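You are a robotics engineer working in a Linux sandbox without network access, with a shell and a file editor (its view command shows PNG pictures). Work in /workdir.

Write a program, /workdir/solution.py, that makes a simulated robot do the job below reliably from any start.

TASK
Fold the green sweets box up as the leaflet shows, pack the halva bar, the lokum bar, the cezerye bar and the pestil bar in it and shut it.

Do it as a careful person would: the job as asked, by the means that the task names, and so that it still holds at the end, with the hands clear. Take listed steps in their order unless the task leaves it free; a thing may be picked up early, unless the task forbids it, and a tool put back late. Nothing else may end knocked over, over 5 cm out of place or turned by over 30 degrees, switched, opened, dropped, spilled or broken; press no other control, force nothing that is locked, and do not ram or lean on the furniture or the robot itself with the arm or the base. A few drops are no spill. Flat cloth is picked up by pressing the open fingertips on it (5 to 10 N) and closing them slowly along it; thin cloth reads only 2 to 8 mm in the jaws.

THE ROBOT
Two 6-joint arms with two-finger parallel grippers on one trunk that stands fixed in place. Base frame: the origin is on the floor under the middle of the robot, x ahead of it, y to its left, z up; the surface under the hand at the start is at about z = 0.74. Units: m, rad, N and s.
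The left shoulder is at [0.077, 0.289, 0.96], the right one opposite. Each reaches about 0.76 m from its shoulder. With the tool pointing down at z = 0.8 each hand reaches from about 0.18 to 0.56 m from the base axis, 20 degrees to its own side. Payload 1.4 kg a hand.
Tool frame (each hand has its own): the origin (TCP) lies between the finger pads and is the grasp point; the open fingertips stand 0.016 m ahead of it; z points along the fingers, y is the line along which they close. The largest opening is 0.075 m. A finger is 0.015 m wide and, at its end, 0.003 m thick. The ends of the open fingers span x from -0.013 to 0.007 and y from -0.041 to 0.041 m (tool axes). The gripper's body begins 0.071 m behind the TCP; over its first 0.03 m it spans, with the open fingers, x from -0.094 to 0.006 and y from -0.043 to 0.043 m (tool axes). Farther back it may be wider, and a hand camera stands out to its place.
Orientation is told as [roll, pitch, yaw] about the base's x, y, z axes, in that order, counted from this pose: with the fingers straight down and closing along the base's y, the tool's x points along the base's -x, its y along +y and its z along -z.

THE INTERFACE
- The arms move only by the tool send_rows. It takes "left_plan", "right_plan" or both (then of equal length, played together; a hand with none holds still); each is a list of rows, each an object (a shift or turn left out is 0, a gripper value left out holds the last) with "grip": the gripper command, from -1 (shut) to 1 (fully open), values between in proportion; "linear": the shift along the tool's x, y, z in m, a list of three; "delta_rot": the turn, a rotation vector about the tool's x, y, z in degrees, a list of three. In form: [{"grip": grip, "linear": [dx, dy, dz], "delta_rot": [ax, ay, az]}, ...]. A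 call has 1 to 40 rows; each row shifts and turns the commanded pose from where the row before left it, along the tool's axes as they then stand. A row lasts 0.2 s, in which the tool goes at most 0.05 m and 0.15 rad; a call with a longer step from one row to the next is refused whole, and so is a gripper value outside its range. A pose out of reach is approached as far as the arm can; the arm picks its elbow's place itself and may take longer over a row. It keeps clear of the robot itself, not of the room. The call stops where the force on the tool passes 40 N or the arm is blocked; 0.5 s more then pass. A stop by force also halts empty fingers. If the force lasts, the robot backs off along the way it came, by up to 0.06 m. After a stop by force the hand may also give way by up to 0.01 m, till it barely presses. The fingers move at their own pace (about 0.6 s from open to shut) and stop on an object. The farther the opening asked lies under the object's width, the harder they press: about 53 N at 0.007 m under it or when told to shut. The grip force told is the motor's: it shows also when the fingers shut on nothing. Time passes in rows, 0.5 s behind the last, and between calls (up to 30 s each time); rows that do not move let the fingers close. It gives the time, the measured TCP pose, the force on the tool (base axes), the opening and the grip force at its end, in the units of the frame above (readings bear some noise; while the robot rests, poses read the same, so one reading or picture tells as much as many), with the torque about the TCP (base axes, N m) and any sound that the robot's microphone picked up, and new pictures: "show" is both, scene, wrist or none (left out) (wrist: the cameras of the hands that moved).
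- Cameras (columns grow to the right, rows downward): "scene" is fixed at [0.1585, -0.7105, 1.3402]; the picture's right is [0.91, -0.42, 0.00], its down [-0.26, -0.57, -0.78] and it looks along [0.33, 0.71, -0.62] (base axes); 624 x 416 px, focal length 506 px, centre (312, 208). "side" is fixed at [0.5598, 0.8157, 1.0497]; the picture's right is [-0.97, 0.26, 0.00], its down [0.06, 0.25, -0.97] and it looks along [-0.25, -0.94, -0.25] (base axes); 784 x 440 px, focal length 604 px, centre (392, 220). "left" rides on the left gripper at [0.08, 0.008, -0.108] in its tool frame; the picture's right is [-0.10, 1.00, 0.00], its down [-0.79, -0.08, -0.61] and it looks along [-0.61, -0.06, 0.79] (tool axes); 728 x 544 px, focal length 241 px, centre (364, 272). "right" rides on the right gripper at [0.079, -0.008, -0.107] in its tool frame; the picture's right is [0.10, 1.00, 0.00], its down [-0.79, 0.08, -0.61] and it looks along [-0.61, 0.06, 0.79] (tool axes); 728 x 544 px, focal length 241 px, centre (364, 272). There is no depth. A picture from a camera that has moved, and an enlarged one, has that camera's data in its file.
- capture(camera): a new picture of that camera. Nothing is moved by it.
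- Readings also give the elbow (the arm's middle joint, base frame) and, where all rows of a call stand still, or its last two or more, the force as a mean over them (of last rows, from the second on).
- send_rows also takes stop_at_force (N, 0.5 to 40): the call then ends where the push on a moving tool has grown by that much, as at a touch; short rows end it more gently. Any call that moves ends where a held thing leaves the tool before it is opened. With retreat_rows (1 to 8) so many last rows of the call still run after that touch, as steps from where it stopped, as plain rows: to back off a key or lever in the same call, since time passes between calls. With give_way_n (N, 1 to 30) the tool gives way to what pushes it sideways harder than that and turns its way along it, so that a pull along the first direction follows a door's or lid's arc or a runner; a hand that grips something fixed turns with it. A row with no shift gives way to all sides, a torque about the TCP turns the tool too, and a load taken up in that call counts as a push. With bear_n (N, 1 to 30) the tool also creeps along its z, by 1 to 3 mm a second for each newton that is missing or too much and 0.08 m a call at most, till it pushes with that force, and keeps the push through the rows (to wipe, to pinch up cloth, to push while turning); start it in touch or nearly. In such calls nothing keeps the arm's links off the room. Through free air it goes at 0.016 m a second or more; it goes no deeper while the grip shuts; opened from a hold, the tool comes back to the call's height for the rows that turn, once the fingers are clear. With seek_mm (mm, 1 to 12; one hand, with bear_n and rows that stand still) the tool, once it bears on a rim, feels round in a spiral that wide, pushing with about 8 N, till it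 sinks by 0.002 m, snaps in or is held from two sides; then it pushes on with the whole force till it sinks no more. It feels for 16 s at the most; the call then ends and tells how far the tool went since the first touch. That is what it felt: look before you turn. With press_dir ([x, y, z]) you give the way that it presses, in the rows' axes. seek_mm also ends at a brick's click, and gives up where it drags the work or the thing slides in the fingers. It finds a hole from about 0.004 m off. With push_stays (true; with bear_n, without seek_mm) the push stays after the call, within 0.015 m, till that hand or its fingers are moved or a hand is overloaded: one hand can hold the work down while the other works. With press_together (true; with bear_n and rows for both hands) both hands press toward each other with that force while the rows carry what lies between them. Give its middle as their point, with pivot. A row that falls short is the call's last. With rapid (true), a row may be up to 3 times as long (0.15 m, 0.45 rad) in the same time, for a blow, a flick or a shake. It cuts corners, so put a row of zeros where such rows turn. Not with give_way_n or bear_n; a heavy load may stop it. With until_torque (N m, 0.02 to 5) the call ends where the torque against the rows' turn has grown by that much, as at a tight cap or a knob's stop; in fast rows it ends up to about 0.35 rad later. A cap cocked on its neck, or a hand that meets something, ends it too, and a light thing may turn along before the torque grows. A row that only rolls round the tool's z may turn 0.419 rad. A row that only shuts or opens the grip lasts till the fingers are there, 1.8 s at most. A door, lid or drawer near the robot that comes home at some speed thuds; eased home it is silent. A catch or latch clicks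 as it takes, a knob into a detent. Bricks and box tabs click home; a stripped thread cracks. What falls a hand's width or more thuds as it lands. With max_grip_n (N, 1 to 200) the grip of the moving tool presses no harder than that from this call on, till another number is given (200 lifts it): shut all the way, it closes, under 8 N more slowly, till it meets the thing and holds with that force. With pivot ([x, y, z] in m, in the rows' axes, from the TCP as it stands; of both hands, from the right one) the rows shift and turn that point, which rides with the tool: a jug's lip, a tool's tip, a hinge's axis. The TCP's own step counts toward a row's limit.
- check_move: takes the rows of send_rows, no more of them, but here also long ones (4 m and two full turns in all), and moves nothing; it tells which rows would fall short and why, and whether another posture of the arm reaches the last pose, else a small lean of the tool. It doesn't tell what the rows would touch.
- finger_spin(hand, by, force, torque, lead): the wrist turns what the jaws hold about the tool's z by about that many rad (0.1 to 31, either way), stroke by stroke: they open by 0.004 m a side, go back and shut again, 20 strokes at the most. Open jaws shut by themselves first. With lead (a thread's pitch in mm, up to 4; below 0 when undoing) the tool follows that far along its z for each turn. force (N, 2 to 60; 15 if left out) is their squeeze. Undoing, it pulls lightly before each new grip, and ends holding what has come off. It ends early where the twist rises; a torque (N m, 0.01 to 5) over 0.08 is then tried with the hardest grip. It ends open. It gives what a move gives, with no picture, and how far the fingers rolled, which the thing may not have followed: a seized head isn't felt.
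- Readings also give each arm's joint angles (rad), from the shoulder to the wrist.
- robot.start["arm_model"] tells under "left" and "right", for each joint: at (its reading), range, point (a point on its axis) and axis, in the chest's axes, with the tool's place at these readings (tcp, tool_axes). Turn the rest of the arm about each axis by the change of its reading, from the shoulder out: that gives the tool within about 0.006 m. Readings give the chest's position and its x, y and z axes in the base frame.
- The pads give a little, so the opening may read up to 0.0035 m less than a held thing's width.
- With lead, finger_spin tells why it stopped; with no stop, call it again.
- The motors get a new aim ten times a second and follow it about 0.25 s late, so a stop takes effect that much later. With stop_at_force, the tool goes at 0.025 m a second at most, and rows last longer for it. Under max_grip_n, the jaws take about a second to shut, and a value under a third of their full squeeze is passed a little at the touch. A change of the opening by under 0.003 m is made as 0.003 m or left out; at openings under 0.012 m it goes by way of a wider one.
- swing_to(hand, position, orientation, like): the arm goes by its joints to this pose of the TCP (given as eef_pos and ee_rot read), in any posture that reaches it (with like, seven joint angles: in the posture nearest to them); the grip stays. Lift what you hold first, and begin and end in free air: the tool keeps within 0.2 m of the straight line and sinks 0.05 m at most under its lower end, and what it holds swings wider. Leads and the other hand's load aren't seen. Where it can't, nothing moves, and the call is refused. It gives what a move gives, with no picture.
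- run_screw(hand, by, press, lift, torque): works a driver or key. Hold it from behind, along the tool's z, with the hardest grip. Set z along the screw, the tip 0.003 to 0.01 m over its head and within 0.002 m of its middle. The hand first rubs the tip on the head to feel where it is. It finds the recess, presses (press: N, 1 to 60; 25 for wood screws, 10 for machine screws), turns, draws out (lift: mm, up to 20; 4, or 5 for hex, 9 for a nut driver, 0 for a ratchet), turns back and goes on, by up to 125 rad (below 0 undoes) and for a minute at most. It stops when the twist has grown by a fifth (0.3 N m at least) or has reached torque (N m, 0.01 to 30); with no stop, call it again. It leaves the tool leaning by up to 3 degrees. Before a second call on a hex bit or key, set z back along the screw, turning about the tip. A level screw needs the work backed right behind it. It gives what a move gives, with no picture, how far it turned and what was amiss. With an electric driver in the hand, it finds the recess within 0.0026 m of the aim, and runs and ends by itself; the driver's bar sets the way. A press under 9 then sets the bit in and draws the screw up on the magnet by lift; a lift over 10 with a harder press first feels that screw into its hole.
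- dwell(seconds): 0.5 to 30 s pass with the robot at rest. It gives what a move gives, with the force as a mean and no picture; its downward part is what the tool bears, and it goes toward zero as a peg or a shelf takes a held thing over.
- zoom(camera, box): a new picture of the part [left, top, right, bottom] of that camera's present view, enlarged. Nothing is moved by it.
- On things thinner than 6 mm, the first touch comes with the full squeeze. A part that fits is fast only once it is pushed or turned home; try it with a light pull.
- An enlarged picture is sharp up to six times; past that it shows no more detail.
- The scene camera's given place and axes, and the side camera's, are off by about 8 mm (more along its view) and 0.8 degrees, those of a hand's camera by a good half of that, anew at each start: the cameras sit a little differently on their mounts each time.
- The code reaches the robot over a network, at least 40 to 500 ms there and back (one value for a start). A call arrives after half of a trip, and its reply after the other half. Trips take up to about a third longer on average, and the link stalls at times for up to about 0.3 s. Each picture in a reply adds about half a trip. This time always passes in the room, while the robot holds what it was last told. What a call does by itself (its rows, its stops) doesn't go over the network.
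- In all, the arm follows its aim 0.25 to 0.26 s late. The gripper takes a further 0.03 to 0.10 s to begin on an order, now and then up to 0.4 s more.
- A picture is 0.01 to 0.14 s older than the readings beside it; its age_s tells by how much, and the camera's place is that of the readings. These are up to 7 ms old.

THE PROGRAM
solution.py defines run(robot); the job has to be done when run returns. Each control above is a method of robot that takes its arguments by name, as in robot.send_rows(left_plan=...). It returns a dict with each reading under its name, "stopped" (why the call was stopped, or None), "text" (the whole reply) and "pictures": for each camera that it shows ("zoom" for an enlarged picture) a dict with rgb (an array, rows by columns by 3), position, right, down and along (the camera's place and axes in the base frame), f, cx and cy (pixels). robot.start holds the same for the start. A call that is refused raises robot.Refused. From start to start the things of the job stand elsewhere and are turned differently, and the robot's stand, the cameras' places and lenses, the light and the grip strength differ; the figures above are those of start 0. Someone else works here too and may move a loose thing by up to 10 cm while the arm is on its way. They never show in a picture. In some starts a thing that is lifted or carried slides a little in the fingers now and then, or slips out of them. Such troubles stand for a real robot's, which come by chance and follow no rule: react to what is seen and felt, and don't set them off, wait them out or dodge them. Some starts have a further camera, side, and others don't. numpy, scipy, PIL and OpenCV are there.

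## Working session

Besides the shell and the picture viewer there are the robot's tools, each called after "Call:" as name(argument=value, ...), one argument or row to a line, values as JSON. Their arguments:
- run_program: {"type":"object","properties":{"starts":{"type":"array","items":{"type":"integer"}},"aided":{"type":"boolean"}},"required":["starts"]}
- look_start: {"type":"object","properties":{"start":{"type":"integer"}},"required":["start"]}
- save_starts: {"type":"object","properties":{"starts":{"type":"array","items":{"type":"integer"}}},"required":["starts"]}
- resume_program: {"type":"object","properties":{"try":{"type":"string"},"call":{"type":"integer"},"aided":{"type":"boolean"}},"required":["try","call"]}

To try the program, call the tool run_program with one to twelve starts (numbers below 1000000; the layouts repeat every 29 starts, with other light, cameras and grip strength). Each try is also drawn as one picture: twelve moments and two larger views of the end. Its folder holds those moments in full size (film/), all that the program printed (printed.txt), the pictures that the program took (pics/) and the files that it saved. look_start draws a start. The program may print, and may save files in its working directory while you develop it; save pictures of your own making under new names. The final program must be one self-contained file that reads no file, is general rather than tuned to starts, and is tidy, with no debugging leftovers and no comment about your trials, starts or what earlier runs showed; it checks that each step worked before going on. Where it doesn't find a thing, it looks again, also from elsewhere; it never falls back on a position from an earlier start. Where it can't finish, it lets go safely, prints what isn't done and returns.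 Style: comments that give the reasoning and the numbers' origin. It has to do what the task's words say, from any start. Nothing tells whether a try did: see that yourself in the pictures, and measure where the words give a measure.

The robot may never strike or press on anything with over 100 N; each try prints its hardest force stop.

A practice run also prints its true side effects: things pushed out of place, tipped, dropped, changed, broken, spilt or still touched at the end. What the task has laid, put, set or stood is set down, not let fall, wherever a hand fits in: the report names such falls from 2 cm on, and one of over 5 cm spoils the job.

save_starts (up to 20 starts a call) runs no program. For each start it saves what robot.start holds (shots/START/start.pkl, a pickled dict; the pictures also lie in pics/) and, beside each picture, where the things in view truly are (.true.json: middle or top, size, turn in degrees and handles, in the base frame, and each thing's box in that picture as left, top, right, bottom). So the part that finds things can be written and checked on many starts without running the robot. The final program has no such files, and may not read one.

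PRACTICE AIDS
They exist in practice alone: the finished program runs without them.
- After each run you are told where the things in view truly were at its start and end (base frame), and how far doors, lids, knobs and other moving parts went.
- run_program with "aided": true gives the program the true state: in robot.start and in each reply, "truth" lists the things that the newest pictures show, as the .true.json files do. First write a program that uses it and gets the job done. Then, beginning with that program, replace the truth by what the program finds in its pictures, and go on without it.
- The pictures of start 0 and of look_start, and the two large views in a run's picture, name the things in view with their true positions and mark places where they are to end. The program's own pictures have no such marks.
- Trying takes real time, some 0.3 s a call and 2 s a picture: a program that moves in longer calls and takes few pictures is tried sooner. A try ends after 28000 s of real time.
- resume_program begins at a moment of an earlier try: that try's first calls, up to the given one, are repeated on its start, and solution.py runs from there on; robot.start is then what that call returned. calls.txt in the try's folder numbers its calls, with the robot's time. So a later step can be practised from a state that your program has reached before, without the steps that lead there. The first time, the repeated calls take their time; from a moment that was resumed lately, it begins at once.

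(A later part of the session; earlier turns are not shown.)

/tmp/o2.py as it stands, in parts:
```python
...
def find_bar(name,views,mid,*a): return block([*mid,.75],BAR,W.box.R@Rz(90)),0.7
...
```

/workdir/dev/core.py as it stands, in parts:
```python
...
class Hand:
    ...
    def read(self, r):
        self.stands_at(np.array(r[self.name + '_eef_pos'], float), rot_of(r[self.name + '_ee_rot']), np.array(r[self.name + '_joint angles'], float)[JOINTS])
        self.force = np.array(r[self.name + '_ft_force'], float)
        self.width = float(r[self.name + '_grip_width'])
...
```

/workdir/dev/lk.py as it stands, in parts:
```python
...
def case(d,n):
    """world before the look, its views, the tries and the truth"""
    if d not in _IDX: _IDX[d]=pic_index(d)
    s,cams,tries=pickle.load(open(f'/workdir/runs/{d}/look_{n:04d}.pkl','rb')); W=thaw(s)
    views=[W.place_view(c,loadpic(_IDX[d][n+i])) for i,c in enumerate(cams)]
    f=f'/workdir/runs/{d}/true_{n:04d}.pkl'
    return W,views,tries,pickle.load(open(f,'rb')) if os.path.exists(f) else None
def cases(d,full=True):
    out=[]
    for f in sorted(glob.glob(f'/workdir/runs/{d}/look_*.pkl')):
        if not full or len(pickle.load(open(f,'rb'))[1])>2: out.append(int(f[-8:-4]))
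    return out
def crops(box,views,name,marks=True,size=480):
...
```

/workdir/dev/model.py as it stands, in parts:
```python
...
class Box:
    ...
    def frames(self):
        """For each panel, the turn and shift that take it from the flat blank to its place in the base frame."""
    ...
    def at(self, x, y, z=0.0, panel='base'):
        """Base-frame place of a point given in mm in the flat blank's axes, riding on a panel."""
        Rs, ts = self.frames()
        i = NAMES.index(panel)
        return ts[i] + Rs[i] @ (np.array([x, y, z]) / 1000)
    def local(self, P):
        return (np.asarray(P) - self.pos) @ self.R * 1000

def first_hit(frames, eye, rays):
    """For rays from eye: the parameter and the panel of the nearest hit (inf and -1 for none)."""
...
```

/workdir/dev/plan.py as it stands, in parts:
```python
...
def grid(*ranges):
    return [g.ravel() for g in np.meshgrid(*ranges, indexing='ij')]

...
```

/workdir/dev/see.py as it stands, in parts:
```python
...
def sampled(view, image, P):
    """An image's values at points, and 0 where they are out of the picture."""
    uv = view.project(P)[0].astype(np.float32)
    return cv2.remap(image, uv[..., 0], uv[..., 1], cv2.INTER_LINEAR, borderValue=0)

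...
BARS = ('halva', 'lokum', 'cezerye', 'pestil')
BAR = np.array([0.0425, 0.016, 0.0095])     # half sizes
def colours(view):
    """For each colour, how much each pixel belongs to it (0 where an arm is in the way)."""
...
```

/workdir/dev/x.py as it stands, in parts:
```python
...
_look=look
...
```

```bash
cd /workdir; cat dev/plan.py | sed -n 1,246p
```

```text
# ---------------------------------------------------------------- choosing poses and ways
class Trouble(Exception):
    """A step that can't be done as planned."""

def other(h):
    return HANDS[h == 'left']

def panel_blocks(box):
    """A thin block for each panel that stands off the table."""
    out = {}
    for name, R, t in zip(NAMES, *box.frames()):
        ring = PANELS[name]['outline']
        lo, hi = ring.min(0), ring.max(0)
        if (ring @ R[2, :2] + t[2]).max() > box.pos[2] + 0.003:
            out[name] = t + R[:, :2] @ (lo + hi) / 2, R, np.r_[(hi - lo) / 2, CARD / 2]
    return out

def shape_of(W, h, keys=None):
    """The balls of an arm at these keys, or as it stands: true centres, commanded centres and radii."""
    hand, true, told = W.hands[h], [], []
    for s in keys or [hand.key()]:
        p, R = map(np.array, zip((s.p, s.R), hand.told(s.p, s.R, s.push) if keys else hand.chain.fk(hand.cmd)))
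        c, r = arm_balls(p, R, hand.chain.ik(p, R)[2], s.opening, hand.load)
        true.append(c[0]), told.append(c[1])
    return np.array(true), np.array(told), r
NOBODY = [], [], None

def eased(x):
    return np.minimum(x, 1 + 0.1 * (np.minimum(x, 4) - 1))

DEPTH = np.r_[TIP[2] - hand_balls(0)[:, 2], [1] * (len(NO_LOAD) + ARM_BALLS)]     # of each ball behind the fingertips
MARGIN = np.clip(0.003 + 0.1 * DEPTH, 0, 0.012)                  # grows from the tips, whose place is known best
SOME = (DEPTH > 0.06) | (np.arange(len(DEPTH)) % 3 == 0)

def clearance(c, r, blocks, touching=(), table=True):
    """For each pose, the least gap of its balls from the table and the blocks, in margins."""
    depth = DEPTH[:len(r)]
    gap = np.where((depth > 0.02) & table, c[..., 2] - r - TABLE - CARD, 1)
    low, high = c.min((0, 1)) - 0.09, c.max((0, 1)) + 0.09
    for name, b in blocks.items():
        size = np.abs(b[1]) @ b[2]
        if np.all(b[0] + size > low) and np.all(b[0] - size < high):
            gap = np.minimum(gap, np.where(depth > 0.045 if name in touching else True, block_gap(c, r, b), 1))
    return eased((gap / MARGIN[:len(r)]).min(1))

def ease(W, h, p, R, opening, box=None, mate=None, touching=(), floor=-1.0, push=0.0):
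    """How well each pose suits: 1 and more is roomy, under 0 it is out of reach or meets something.
    The fingers may meet the panels and things named in `touching`; poses under `floor` aren't worked out further."""
    hand = W.hands[h]
    mate = shape_of(W, other(h)) if mate is None else mate
    trunk = {name: b for name, b in TRUNK.items() if name != h}
    score = np.full(len(p), 2.0)
    # The true pose must clear the room; the commanded one, which the robot checks itself, must clear the robot.
    for told in (0, 1):
        k = np.flatnonzero(score > floor)
        pk, Rk = hand.told(p[k], R[k], np.broadcast_to(push, (len(p), 6))[k]) if told else (p[k], R[k])
        _, room, joints = hand.chain.ik(pk, Rk)
        score[k] = np.minimum(score[k], eased((room + 0.02) / 0.05 if told else (room - 0.03) / 0.2))
        m = score[k] > floor
        if not m.any():
            break
        k, (c, r) = k[m], arm_balls(pk[m], Rk[m], joints[m], opening, hand.load)
        if told:
            score[k] = np.minimum(score[k], clearance(c, r + 0.004, trunk, table=False))
        else:
            score[k] = np.minimum(score[k], clearance(c, r, {**trunk, **W.things, **panel_blocks(box or W.box)}, touching))
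        for one in mate[told]:
            m = score[k] > floor
            if m.any():
                gap = ball_gap(c[m][:, SOME], r[SOME], one[None, SOME], mate[2][SOME])
                score[k[m]] = np.minimum(score[k[m]], eased((gap - 0.005 * told) / 0.012))
    return score

JOINT_REACH = np.array([1, 1, 1, 0.7, 0.6, 0.35])   # how far a joint's turn moves the hand, roughly
def dense(qs, step=0.025):
    out = [qs[0][None]]
    for a, b in zip(qs, qs[1:]):
        n = int(np.max(np.abs(b - a) * JOINT_REACH) / step) + 1
        out.append(a + (b - a) * np.arange(1, n + 1)[:, None] / n)
    return np.concatenate(out)

def find_way(W, h, goal, opening, slope=6):
    """Joint waypoints from where the hand is to a pose, or None: the shortest clear way over a lazily checked roadmap."""
    hand = W.hands[h]
    chain, start = hand.chain, hand.true(hand.aim)
    ends = np.array([chain.ik(*start)[0], chain.ik(*goal)[0]])
    def worth(qs):
        return ease(W, h, *chain.fk(qs), opening)
    at_ends = worth(ends)
    def clear(qs):
        # Near its two ends the way need not be better than they are; it has to gain by `slope` for each radian.
        away = np.abs((qs[:, None] - ends) * JOINT_REACH).max(2)
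        return worth(qs) >= np.minimum(0.9, (at_ends - 0.25 + slope * away).min(1))
    if at_ends[1] < -0.5:
        return None
    if clear(dense(ends)).all():
        return ends
    nodes = [ends]
    for p, R in (start, goal):
        back = RNG.uniform(0.01, 0.14, (50, 1)) * (RNG.uniform(0, 1, (50, 1)) * (UP + R[:, 2]) - R[:, 2] + RNG.normal(0, 0.25, (50, 3)))
        nodes.append(chain.ik(p + back, np.tile(R, (50, 1, 1)))[0])
    u = RNG.uniform(0, 1, (200, 1))
    nodes.append(u * ends[0] + (1 - u) * ends[1] + RNG.normal(0, 1, (200, 6)) * [0.35, 0.3, 0.3, 0.25, 0.25, 0.4] + [-0.15, -0.2, 0, 0, 0, 0])
    nodes = np.concatenate(nodes)
    nodes = np.r_[ends, nodes[2:][clear(nodes[2:]) & np.all((nodes[2:] > chain.lo) & (nodes[2:] < chain.hi), 1)]]
    # Long hops are dear, as they are less likely to be clear.
    length = np.linalg.norm((nodes[:, None] - nodes) * JOINT_REACH, axis=2) ** 1.3 + 0.05
    checked = set()
    for _ in range(150):
        dist, before = dijkstra(length, indices=0, return_predecessors=True)
        if np.isinf(dist[1]):
            break
        way = [1]
        while way[-1]:
            way.append(before[way[-1]])
        for a, b in zip(way, way[1:]):
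            if (a, b) not in checked:
                if not clear(dense(nodes[[a, b]])).all():
                    length[a, b] = length[b, a] = 0
                    break
                checked.add((a, b))
        else:
            return nodes[way[::-1]]
    return None

def follow_way(W, h, way, opening):
    hand = W.hands[h]
    qs = dense(way, 0.08)[1:]
    before = hand.q.copy()
    if abs(opening - hand.opening) > 0.002 and hand.load is NO_LOAD:
        W.play({}, {h: opening})
    if not W.play({h: hand.follow(list(zip(*hand.chain.fk(qs))), np.zeros((len(qs), 6)))}, rest=3):
        raise Trouble('the way was blocked')
    if np.linalg.norm(hand.tip() - hand.key(hand.aim).p - hand.key(hand.aim).R @ TIP) > 0.018:
        # So far off in free air, the robot's commanded pose isn't the one kept here.
        note('RESYNC', h, mm(hand.tip() - hand.key(hand.aim).p - hand.key(hand.aim).R @ TIP))
        hand.cmd = hand.command(hand.q, hand.sense, 0)
    else:
        hand.learn(before)

def travel(W, h, goal, opening):
    """Go to a pose through free air; the other hand makes room if it must."""
    let_go(W, h)
    way = find_way(W, h, goal, opening)
    if way is None:
        park(W, other(h), shape_of(W, h, [Key(*goal, opening)]))
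        way = find_way(W, h, goal, opening)
    if way is None:
        raise Trouble('no clear way')
    follow_way(W, h, way, opening)

def move(W, h, keys, step=0.008, chunk=3, **options):
    """Straight lines through the keys. Where the hand has no load it goes a few rows at a time, making up for its lag."""
    hand = W.hands[h]
    a, rows = hand.key(hand.aim), []
    for b in keys:
        if b.box and W.hands[other(h)].holds:
            b = b.following(W.box)
        part = between((a.p, a.R), (b.p, b.R), step=step, least=int(abs(b.ask - a.ask) / 0.02) + 1)
        for j, pose in enumerate(part):
            u = (j + 1) / len(part)
            rows.append((pose, a.push + u * (b.push - a.push), a.ask + u * (b.ask - a.ask) if b.ask and a.ask else b.ask, b.grip))
        a = b
    while rows:
        free, grip = not np.any(rows[0][1]), rows[0][3]
        n = next((i for i, row in enumerate(rows) if np.any(row[1]) == free or row[3] != grip or free and i == chunk), len(rows))
        (poses, pushes, widths, _), rows, before = zip(*rows[:n]), rows[n:], hand.q
        learns = free and not np.any(hand.push)
        if grip:
            options['max_grip_n'] = grip
        if not W.play({h: hand.follow(poses, pushes)}, {h: widths}, rest=1, **options):
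            return False
        if learns:
            hand.learn(before)
    return True

def drive(W, h, keys, most=9.0, keep=False, snaps=False, **options):
    """Go through keys that push a panel, adding as much force as it takes to keep up with them. A finger that runs
    ahead has slipped off, unless the panel `snaps`: then it goes on from where it has got to."""
    hand, behind = W.hands[h], 0.0
    extra = hand.extra * keep
    def lag(key):
        return (key.following(W.box) if W.hands[other(h)].holds else key).p + key.R @ TIP - hand.tip()
    for key in keys:
        if behind < -0.008 and lag(key) @ key.into < 0 and key is not keys[-1]:
            continue
        for _ in range(5):
            # A panel's edge is as much lower as the finger lags, and the tip must stay under it.
            step = key.plus(extra + 0.01 * UP)
            step.p = key.p - UP * np.clip(behind, 0, 0.008) * key.rise
            hand.aim = hand.q
            if not move(W, h, [step], **options) and not W.slipped:
                return False
            behind = lag(step) @ key.into
            if behind < -0.016 and not snaps:
                return False
            # The force that would make up most of the lag if the panel gave way; more would set the hand swinging.
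            J = hand.chain.jac(hand.q)[2][:3]
            extra = (extra + np.linalg.solve(J / STIFF @ J.T + np.eye(3) / 350, lag(step))) * (behind > -0.008)
            extra -= min(extra @ key.into, 0) * key.into
            hardest = np.linalg.norm(extra) > most
            extra = hand.extra = extra * most / max(most, np.linalg.norm(extra))
            if behind < 0.0035 or hardest:
                break
    return True

def settle(W, h, key, within=0.0015):
    """Repeat a key until the fingertips are there."""
    for _ in range(3):
        if np.linalg.norm(W.hands[h].tip() - key.p - key.R @ TIP) < within:
            break
        move(W, h, [key])

def let_go(W, h):
    """Take a pressing hand off the card: straight up, or it drags the box along."""
    hand = W.hands[h]
    if hand.holds:
        p, R = hand.true(hand.aim)
        hand.holds = None
        move(W, h, [Key(p + d, R, hand.opening) for d in (0.002 * UP, 0.008 * UP, 0.012 * UP - 0.015 * R[:, 2])])
        W.loosen(0.002, 1)

def leaning(lean, toward, spin):
    """Tool axes with the hand leaning by `lean` toward the bearing `toward`, camera first at bearing `spin` (degrees)."""
    lean, toward, spin = np.broadcast_arrays(*map(np.radians, (lean, toward, spin)))
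    axis = np.stack([-np.sin(toward), np.cos(toward), 0 * toward], -1)
    return rv(axis * lean[..., None]) @ rv((spin - np.pi)[..., None] * UP) @ R0

def grid(*ranges):
    return [g.ravel() for g in np.meshgrid(*ranges, indexing='ij')]

def lowest_corner(R, opening=0.0):
    """The point of the fingertips that meets a level surface first."""
    down = -R[..., 2, :]
    return np.stack([0.0005 + 0.0055 * np.clip(down[..., 0] * 10, -1, 1), (opening / 2 + 0.0023) * np.clip(down[..., 1] * 10, -1, 1), 0 * down[..., 0] + TIP[2]], -1)

def park(W, h, mate=NOBODY, slope=6):
    """Take a hand out of the way, on its own side and clear of where the other will be (`mate`)."""
    let_go(W, h)
    s, opening = 1 if h == 'left' else -1, W.hands[h].opening
    for x, y, z in ((0.30, 0.30, 0.93), (0.30, 0.40, 0.95), (0.26, 0.48, 0.97), (0.32, 0.24, 1.0)):
        p, R = np.array([x, s * y, z]), leaning(15, 180 + s * (y - 0.36) * 300, 180 + s * (y - 0.36) * 300)
        way = find_way(W, h, (p, R), opening, slope) if ease(W, h, p[None], R[None], opening, mate=mate)[0] > 1 else None
        if way is not None:
            return follow_way(W, h, way, opening)
    raise Trouble('no way back')
```

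```bash
cd /workdir; cat > /tmp/b1.py <<'E'
exec(open('/workdir/dev/lk.py').read())
def after(d,n):
    """state after the look n, and views placed as then"""
    W,views,tries,T=case(d,n)
    g=globals(); g['snap']=lambda W,c:views; g['looked']=lambda *a:None; g['note']=lambda *a:None
    _look(W,W.cameras,tries)
    return W,views,T
if __name__=='__main__':
    W,views,T=after('108_start1014',1208)
    crops(W.box,views,'/tmp/v1.png',marks=False)
    for name,x in (('halva',-20),('lokum',20)):
        for vs in [views]+[[v] for v in views]:
            b,m=find_bar(name,vs,W.box.at(x,0)[:2],(0.03,0.03)); print(name,[v.camera for v in vs],np.round(W.box.local(b[0])),round(float(m),2))
E
time python3 /tmp/b1.py; grep -n "class View" -A62 dev/model.py | cut -c1-190; grep -n "def first_hit" -A16 dev/model.py; grep -n "def accept" -A25 dev/core.py
```

```text
halva ['left', 'right', 'scene', 'side'] [-25.  21.   6.] 0.8
halva ['left'] [-25.   7.   6.] 0.83
halva ['right'] [-27.   6.   6.] 0.44
halva ['scene'] [ -9. -22.   6.] 0.09
halva ['side'] [-24. -18.   6.] 0.3
lokum ['left', 'right', 'scene', 'side'] [18.  7.  6.] 0.72
lokum ['left'] [18. 21.  6.] 0.77
lokum ['right'] [ 16. -35.   6.] 0.39
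lokum ['scene'] [17. -5.  6.] 0.1
lokum ['side'] [20. 36.  6.] 0.22
115:class View:
116-    """A picture with its camera; R's columns are the camera's right, down and along."""
117-    def __init__(self, pic):
118-        self.rgb = np.asarray(pic['rgb'])
119-        self.pos = np.array(pic['position'], float)
120-        self.R = Rotation.from_matrix(np.array([pic['right'], pic['down'], pic['along']], float).T).as_matrix()
121-        self.f, self.c = float(pic['f']), np.array([pic['cx'], pic['cy']], float) - 0.5
122-        self.size = np.array(self.rgb.shape[1::-1])
123-        self._feat, self.colours, self.balls = None, None, (np.zeros((0, 3)), np.zeros(0))
124-    def hidden(self, P):
125-        """Whether an arm is in the way of each point."""
126-        c, r = self.balls[0] - self.pos, self.balls[1] + 0.003
127-        far = np.linalg.norm(c, axis=1) > r + 0.03
128-        c, r, d = c[far], r[far], np.linalg.norm(P - self.pos, axis=1, keepdims=True)
129-        along = (P - self.pos) / d @ c.T
130-        return np.any((along > 0) & (along < d) & (np.sum(c * c, 1) - along ** 2 < r * r), 1)
131-    def project(self, P):
132-        q = (np.asarray(P) - self.pos) @ self.R
133-        return self.c + self.f * q[..., :2] / np.maximum(q[..., 2:], 1e-3), q[..., 2]
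134-    def rays(self, uv):
135-        uv = np.asarray(uv, float)
136-        return np.concatenate([(uv - self.c) / self.f, np.ones(uv.shape[:-1] + (1,))], -1) @ self.R.T
137-    @property
138-    def feat(self):
139-        """Per pixel: greenness (card about 0.25, wood under -0.05, grey 0) and log brightness."""
140-        if self._feat is None:
141-            im = cv2.GaussianBlur(self.rgb.astype(np.float32), (0, 0), 0.7)
142-            r, g, b = im[..., 0], im[..., 1], im[..., 2]
143-            green = np.minimum(g - r, 2 * (g - b) + 0.15 * g) / (g + r + 12)
144-            self._feat = np.dstack([green, np.log(g + 6)])
145-        return self._feat
146-    def sample(self, uv):
147-        uv = uv.astype(np.float32)
148-        return cv2.remap(self.feat, uv[..., 0], uv[..., 1], cv2.INTER_LINEAR, borderMode=cv2.BORDER_REPLICATE)
149-
150-def visible_edges(view, frames, k=np.arange(len(E_PANEL)), variants=None):
151-    """The outline samples k that the view can see past the panels at `frames`, each on the card's face that looks
152-    at the camera. With `variants`, a list of frames, the samples are taken on each of these."""
153-    Rs, ts = map(np.array, zip(*(variants or [frames])))
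154-    variant, k = np.repeat(np.arange(len(Rs)), len(k)), np.tile(k, len(Rs))
155-    panel, outward, cut = E_PANEL[k], E_OUT[k], E_OTHER[k] < 0
156-    R, t = Rs[variant, panel], ts[variant, panel]
157-    ray = t + apply(R, E_POINT[k]) - view.pos
158-    ray /= np.linalg.norm(ray, axis=1, keepdims=True)
159-    facing = -np.sum(R[:, :, 2] * ray, 1)
160-    flat = E_POINT[k] + np.sign(facing)[:, None] * [0, 0, CARD / 2]
161-    P, outward = t + apply(R, flat), apply(R, outward)
162-    uv, depth = view.project(P)
163-    tan = view.project(P + 0.001 * apply(R, E_TAN[k]))[0] - uv
164-    normal = np.c_[tan[:, 1], -tan[:, 0]] / (np.linalg.norm(tan, axis=1, keepdims=True) + 1e-9)
165-    normal *= np.sign(np.sum(normal * (view.project(P + 0.001 * outward)[0] - uv), 1))[:, None]
166-    ok = (depth > 0.03) & (np.abs(facing) > 0.1) & np.all((uv > 3) & (uv < view.size - 4), 1)
167-    # A crease counts only where it is a silhouette: its two panels show opposite faces.
168-    ok &= cut | (facing * np.sum(Rs[variant, E_OTHER[k], :, 2] * ray, 1) > 0)
169-    s, who = first_hit(frames, view.pos, (P - 0.0015 * outward - view.pos)[ok])
170-    ok[ok] = ((s > 0.995) | (who == panel[ok])) & ~view.hidden(P[ok])
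171-    uv, normal, px_per_m = uv[ok], normal[ok], view.f / depth[ok]
172-    behind = first_hit(frames, view.pos, view.rays(uv + normal * (0.0022 * px_per_m)[:, None]))[1]
173-    # Where the cut side of the card shows, it is a brown line even against green.
174-    cut_shows = (cut * np.maximum(0, -np.sum(outward * ray, 1)))[ok] * CARD * px_per_m
175-    return dict(k=k[ok], variant=variant[ok], flat=flat[ok], uv=uv, normal=normal, scale=px_per_m, behind=behind, cut=cut_shows)
176-
177-def find_edges(view, e, reach):
103:def first_hit(frames, eye, rays):
104-    """For rays from eye: the parameter and the panel of the nearest hit (inf and -1 for none)."""
105-    best, who = np.full(len(rays), np.inf), np.full(len(rays), -1)
106-    for i, (R, t) in enumerate(zip(*frames)):
107-        o, d = (eye - t) @ R, rays @ R
108-        with np.errstate(divide='ignore', invalid='ignore'):
109-            s = np.nan_to_num(-o[2] / d[:, 2], nan=-1, posinf=-1, neginf=-1)
110-        ij = np.clip((o[:2] + s[:, None] * d[:, :2] + [0.16, 0.2]) * 2000 + 0.5, 0, [639, 999]).astype(int)
111-        hit = (LABELS[ij[:, 1], ij[:, 0]] == i) & (s > 0) & (s < best)
112-        best[hit], who[hit] = s[hit], i
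113-    return best, who
114-
115-class View:
116-    """A picture with its camera; R's columns are the camera's right, down and along."""
117-    def __init__(self, pic):
118-        self.rgb = np.asarray(pic['rgb'])
119-        self.pos = np.array(pic['position'], float)
299:    def accept(self, trial, views):
300-        self.box, self.P = trial.box, (trial.P + trial.P.T) / 2
301-        self.shift_state(trial.step)
302-        for v, d in zip(views, trial.z[self.NB:].reshape(-1, 6)):
303-            v.pos, v.R = v.pos + d[:3], rv(d[3:]) @ v.R
304-
305-def fit(box, views, prior, reaches):
306-    """The step of the box's pose, its creases and each camera's pose that makes the outlines match."""
307-    nb = World.NB
308-    x = np.zeros(len(prior))
309-    stiffness = np.linalg.inv(prior)
310-    first = [(v.pos.copy(), v.R.copy()) for v in views]
311-    def place(x):
312-        for i, (v, (p, R)) in enumerate(zip(views, first)):
313-            d = x[nb + 6 * i:nb + 6 * i + 6]
314-            v.pos, v.R = p + d[:3], rv(d[3:]) @ R
315-        return Box(box.pos + x[:3], axis_turn((0, 0, 1), x[3]) @ box.R, {n: box.ang[n] + np.degrees(d) for n, d in zip(HINGES, x[4:])})
316-    for reach in reaches:
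317-        b = place(x)
318-        Rs, ts = b.frames()
319-        rs, Js, ws, noises, panels, seen = [], [], [], [], [], []
320-        for i, v in enumerate(views):
321-            e = visible_edges(v, (Rs, ts))
322-            off, w = find_edges(v, e, reach)
323-            m = w > 0
324-            k, scale = E_PANEL[e['k'][m]], e['scale'][m]
real	0m4.304s
user	0m5.307s
sys	0m0.184s
```

View /tmp/v1.png

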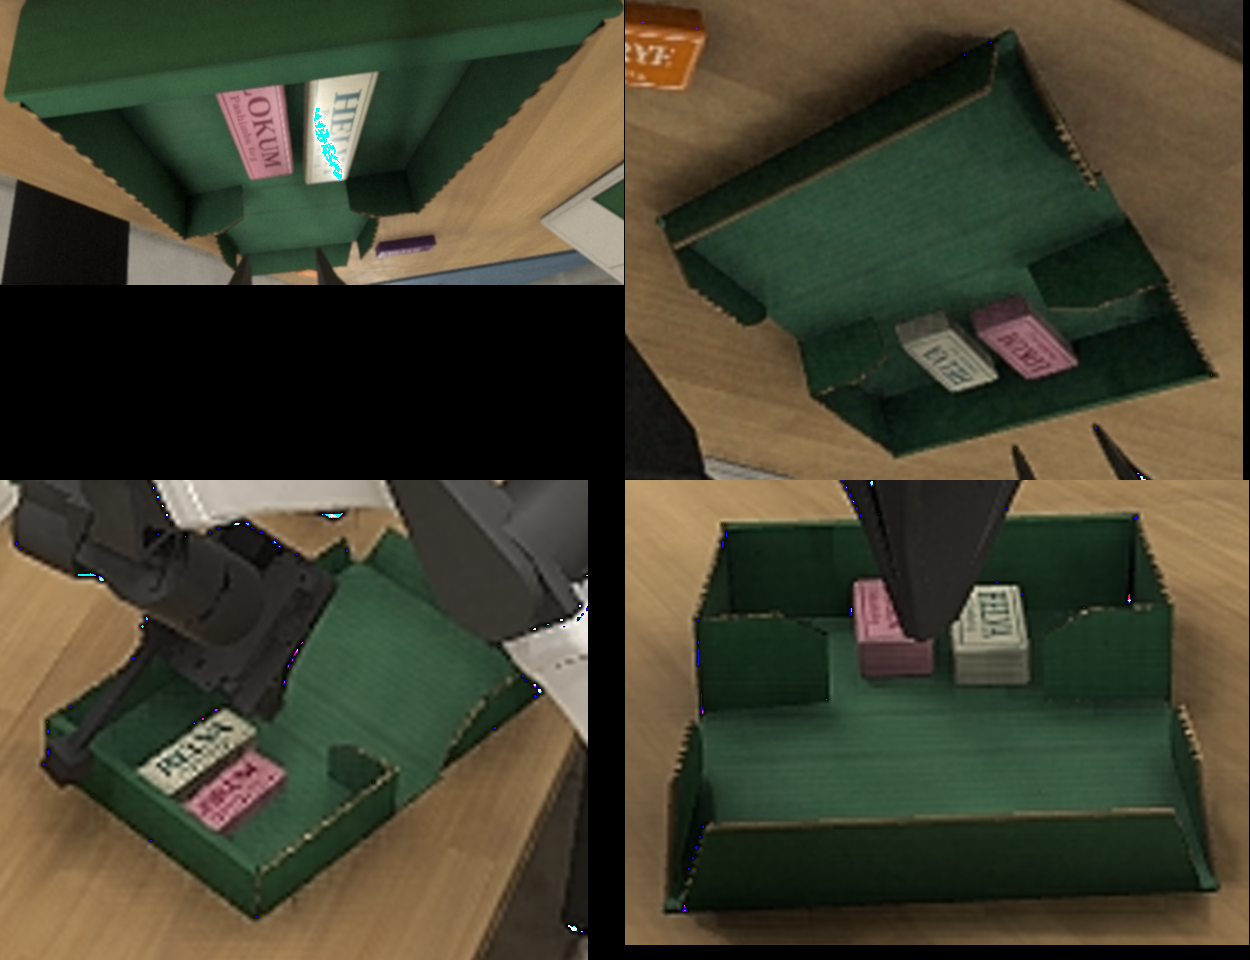

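```bash
cd /workdir; cat > /tmp/b2.py <<'E'
exec(open('/tmp/b1.py').read().split("if __name__")[0])
def find_packed(W, views):
    """Where the packed bars lie: a line of sight that meets a bar before it meets a wall shows its colour, and not green."""
    box, sights = W.box, []
    cells = np.array([box.at(x, y, 20.5) for x, y in zip(*grid(range(-102, 103, 3), range(-90, 100, 3)))])
    for v in views:
        c = v.colours = v.colours or colours(v)
        rays = cells - v.pos
        wall = np.minimum(first_hit(box.frames(), v.pos, rays)[0], 1 - 2 * BAR[2] / rays[:, 2])
        # A cell counts for as much as it has pixels, up to four.
        weight = (wall > 1) * np.minimum(-rays[:, 2] * (0.003 * v.f) ** 2 / np.linalg.norm(rays, axis=1) ** 3, 4).clip(0)
        sights.append((box.local(cells), box.local(v.pos + wall[:, None] * rays), {n: weight * sampled(v, c[n] - c['green'], cells[None])[0] for n in W.packed}))
    out={}
    for name, (x, y) in W.packed.items():
        places, score = np.transpose(grid(x + np.arange(-15, 16, 3), np.arange(-20, 33, 2))), []
        for a, b, shown in sights:
            k = (np.abs(shown[name]) > 0.05) & (np.abs(a[:, 0] - x) < 55)
            edges = [((places[:, None] + s * 1000 * BAR[:2] - a[k, :2]) / ((b - a)[k, :2] + 1e-6)) for s in (-1, 1)]
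            score .append( (np.minimum(*edges).max(2).clip(0) < np.maximum(*edges).min(2).clip(None, 1)) @ shown[name][k])
        each=[int(places[s.argmax()][1]) if s.max()>30 else None for s in score]
        score=sum(score); p=places[score.argmax()]
        out[name]=p,score.max(),score.max()-score[np.abs(places[:,1]-p[1])>7].max(),each
    return out
import re,time
if __name__=='__main__':
  for s in sys.argv[1:]:
    d='108_start'+s; L=open(f'/workdir/runs/{d}/log.txt').read()
    st=[(m[1],int(m[2])) for m in re.finditer(r'STEP (.*) call (\d+)',L)]
    C=cases(d); k=[i for i,q in enumerate(st) if q[0]=='lift #1'][0]
    print(s,[l for l in L.splitlines() if 'TRUE BARS' in l][-1:])
    for (name,a),(_,b) in list(zip(st[k:],st[k+1:]))[:5]:
        if not name.startswith(('lift','raise','shut')): continue
        n=max(c for c in C if c<b)
        W,views,T=after(d,n); t=time.time()
        o=find_packed(W,views)
        print(' ',name,n,' | '.join(f"{q[:3]} {p[0]:.0f},{p[1]:.0f} {m:.0f}/{c:.0f} {','.join('-' if e is None else str(e) for e in each)}" for q,(p,m,c,each) in o.items()),round(time.time()-t,1))
E
time python3 /tmp/b2.py 1014 1008 1005 1002 1011 1017 1024
```

```text
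1014 ["  TRUE BARS {'halva ': [-24.0, -0.0, 10.0], 'lokum ': [19.0, -14.0, 10.0], 'cezery': [63.0, 19.0, 10.0], 'pestil': [-181.0, 260.0, 7.0]}"]
  lift #1 1379 hal -6,-20 765/42 -,-20,-12,-20 | lok 3,-20 798/25 -,-8,-6,-20 | cez 52,32 783/124 30,32,-6,-16 | pes -47,-12 122/4 -,-,22,-20 1.0
  raise #1 1421 hal -30,8 636/15 8,-,12,- | lok 27,2 549/26 2,-,-2,- | cez 82,32 245/15 32,-,2,- | pes -47,-8 294/0 -14,-,6,- 1.0
  shut #1 1485 hal -30,6 913/3 6,-,-12,- | lok 3,-4 972/29 -4,-,-6,- | cez 52,-4 632/39 -4,-,2,- | pes -47,-4 454/32 -4,-,6,- 1.0
  raise #2 1573 hal -30,6 774/41 8,-18,12,- | lok 24,-4 614/12 -4,-,-6,- | cez 82,32 170/18 32,-,-14,- | pes -47,22 324/10 22,-,14,- 1.0
1008 ["  TRUE BARS {'halva ': [24.0, 6.0, 11.0], 'lokum ': [-57.0, 4.0, 11.0], 'cezery': [22.0, 309.0, 7.0], 'pestil': [-181.0, 291.0, 7.0]}"]
  lift #1 1027 hal 31,-12 1148/22 -,-20,0,4 | lok -44,24 299/21 -,-,26,28 | cez -38,-6 391/1 -,-20,-6,16 | pes 45,16 492/36 -,12,-6,- 1.0
  raise #1 1079 hal 28,-12 947/60 -12,-,-12,-4 | lok -44,8 479/59 8,-,12,10 | cez -32,8 552/44 -18,-,14,14 | pes 45,6 82/87 -,-,4,- 1.0
  raise #2 1188 hal 28,8 498/81 -16,-,8,12 | lok -44,8 380/5 8,-,-,- | cez -32,8 387/3 -12,-,-,- | pes 45,8 80/113 6,-,10,8 1.0
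  shut #1 1254 hal 22,6 815/120 6,-,6,12 | lok -44,6 614/74 6,-,-,22 | cez -35,6 631/27 6,-,-,22 | pes 45,10 18/93 6,-,-,8 1.0
1005 ["  TRUE BARS {'halva ': [23.0, 9.0, 10.0], 'lokum ': [-17.0, 9.0, 10.0], 'cezery': [114.0, -280.0, 7.0], 'pestil': [309.0, -221.0, 7.0]}"]
  lift #1 1117 hal 10,10 1013/23 10,-,8,16 | lok -31,6 1035/42 -18,10,4,12 | cez 44,6 531/45 6,-,4,- | pes -47,6 118/25 -,-,6,12 1.0
  lift #2 1156 hal 10,8 608/45 -,8,-,- | lok -31,-6 506/28 -,-6,-,- | cez 53,8 86/43 -,8,-,- | pes -47,4 281/72 -,6,4,- 0.9
  raise #1 1225 hal 34,6 477/8 -,6,-,- | lok -1,6 511/16 -,-10,8,- | cez 44,6 176/41 -,6,-,- | pes -47,8 128/54 -,-,8,- 1.0
  shut #1 1289 hal 13,2 593/72 -,2,6,- | lok -31,6 574/69 -,6,-,- | cez 44,6 310/59 -,6,-,- | pes -47,10 177/59 -,10,10,- 1.0
  shut #2 1377 hal 34,10 660/75 -,10,8,- | lok -31,10 601/71 -,10,6,- | cez 44,10 216/84 -,12,-,- | pes -47,10 77/147 -,10,10,- 1.0
1002 []
  lift #1 1716 hal -44,8 495/29 0,12,-,12 | lok -15,6 570/66 0,8,6,-6 | cez 4,0 543/19 0,-,12,22 | pes 39,32 96/48 32,-,12,- 1.0
  raise #1 1759 hal -44,12 829/65 14,-12,-,12 | lok -18,-6 1584/34 6,-6,-,-2 | cez 16,10 877/14 6,20,-,24 | pes 39,10 238/38 8,-,14,30 1.0
  shut #1 1820 hal -44,12 596/45 12,-,-,12 | lok -21,6 999/103 6,-,-,-6 | cez 16,6 533/33 6,-16,-,22 | pes 39,10 289/5 10,30,10,0 1.0
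  raise #2 1912 hal -44,12 591/100 12,-,-,12 | lok -15,6 1002/86 6,-,-,-2 | cez 4,-6 324/44 -4,-,-,18 | pes 39,12 255/75 12,-,16,16 1.0
1011 ["  TRUE BARS {'halva ': [62.0, 4.0, 10.0], 'lokum ': [23.0, 8.0, 10.0], 'cezery': [-23.0, 14.0, 10.0], 'pestil': [-82.0, -301.0, 7.0]}"]
  lift #1 1483 hal 46,28 770/71 22,30,-,- | lok 19,30 1330/237 30,30,-,- | cez -11,32 168/114 -,32,-,- | pes -41,30 628/99 14,30,14,- 1.0
  raise #1 1521 hal 46,30 391/87 -,30,-,- | lok 16,28 1083/99 -12,30,-,- | cez -29,32 821/157 32,28,-,- | pes -41,30 692/159 -,30,14,30 1.0
  shut #1 1581 hal 46,18 420/33 -,16,-,30 | lok 13,6 759/9 -,6,-,30 | cez -11,16 566/4 -,16,30,30 | pes -41,30 412/32 -18,6,30,32 1.0
  shut #2 1657 hal 46,-20 0/2 -,-,-,- | lok 7,-20 0/0 -,-,-,- | cez -41,-20 0/0 -,-,-,- | pes -53,20 0/0 -,-,-,- 1.0
1017 []
  lift #1 1278 hal 43,24 1015/28 0,-,22,24 | lok 34,6 1147/33 -18,-,6,6 | cez -32,24 863/20 -20,-,4,24 | pes -54,24 289/21 -16,-,30,- 1.0
  raise #1 1321 hal 43,12 789/32 4,-,30,12 | lok 31,6 751/52 8,-,-,-2 | cez -11,18 385/23 28,-,-,12 | pes -42,8 41/8 -,-,-,8 1.0
  shut #1 1336 hal 43,12 983/43 4,2,14,12 | lok 28,8 1252/42 -6,2,14,-2 | cez -2,8 835/49 20,2,8,8 | pes -42,12 564/27 18,4,10,8 0.9
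  raise #2 1374 hal 43,2 572/9 -,18,-,-14 | lok 34,-8 879/8 -,12,-,-20 | cez -8,-8 499/7 -,-10,-,8 | pes -42,26 136/78 -,-,32,8 0.9
  shut #2 1433 hal 43,2 540/3 -,2,-,- | lok 10,-6 731/24 -,12,-,-20 | cez -2,-14 845/0 -20,14,-,-18 | pes -42,-6 71/0 -,2,-,4 1.0
1024 []
  lift #1 1418 hal -41,18 1177/5 18,0,-10,30 | lok -24,-6 1708/25 10,10,-4,-6 | cez 7,18 1018/9 -4,28,2,-6 | pes 44,-10 730/51 -10,-16,-12,-2 1.0
  raise #1 1454 hal -41,24 749/37 18,-,-,32 | lok -27,-6 953/17 18,-,-,-6 | cez 7,-4 717/41 -4,-,-,-6 | pes 44,-12 337/41 -10,-,-,-4 1.0
  shut #1 1531 hal -53,-20 0/0 -,-,-,- | lok -39,-20 0/0 -,-,-,- | cez 7,4 0/0 -,-,-,- | pes 44,8 0/0 -,-,-,- 1.0
real	1m46.845s
user	2m52.410s
sys	0m1.652s
```

```bash
cd /workdir; cat > /tmp/b3.py <<'E'
exec(open('/tmp/b2.py').read().split("\nif __name__")[0])
rows=[]
for d,n in (('108_start1014',1421),('108_start1008',1188),('108_start1024',1454)):
    W,views,T=after(d,n); box=W.box
    cells=np.array([[box.at(x,y,20.5) for x in range(-102,103,2)] for y in range(100,-90,-2)])
    r1,r2=[],[]
    for v in views:
        c=colours(v); r1.append(sampled(v,v.rgb,cells)[:,:,::-1])
        vis=(first_hit(box.frames(),v.pos,cells.reshape(-1,3)-v.pos)[0]>1).reshape(cells.shape[:2])
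        pal=dict(wood=(60,120,170),green=(0,160,0),grey=(90,90,90),halva=(255,255,255),lokum=(200,120,255),cezerye=(0,130,255),pestil=(160,0,120))
        im=sum(sampled(v,c[k].astype(np.float32),cells)[...,None]*np.array(p) for k,p in pal.items())*(0.4+0.6*vis[...,None]); r2.append(im.astype(np.uint8))
    rows+=[np.hstack(r1),np.hstack(r2)]
w=max(r.shape[1] for r in rows); rows=[np.pad(r,((0,2),(0,w-r.shape[1]),(0,0))) for r in rows]
cv2.imwrite('/tmp/v1.png',cv2.resize(np.vstack(rows),None,fx=2,fy=2,interpolation=cv2.INTER_NEAREST))
E
python3 /tmp/b3.py
```

```text
[ WARN:0@19.205] global loadsave.cpp:1063 imwrite_ Unsupported depth image for selected encoder is fallbacked to CV_8U.
```

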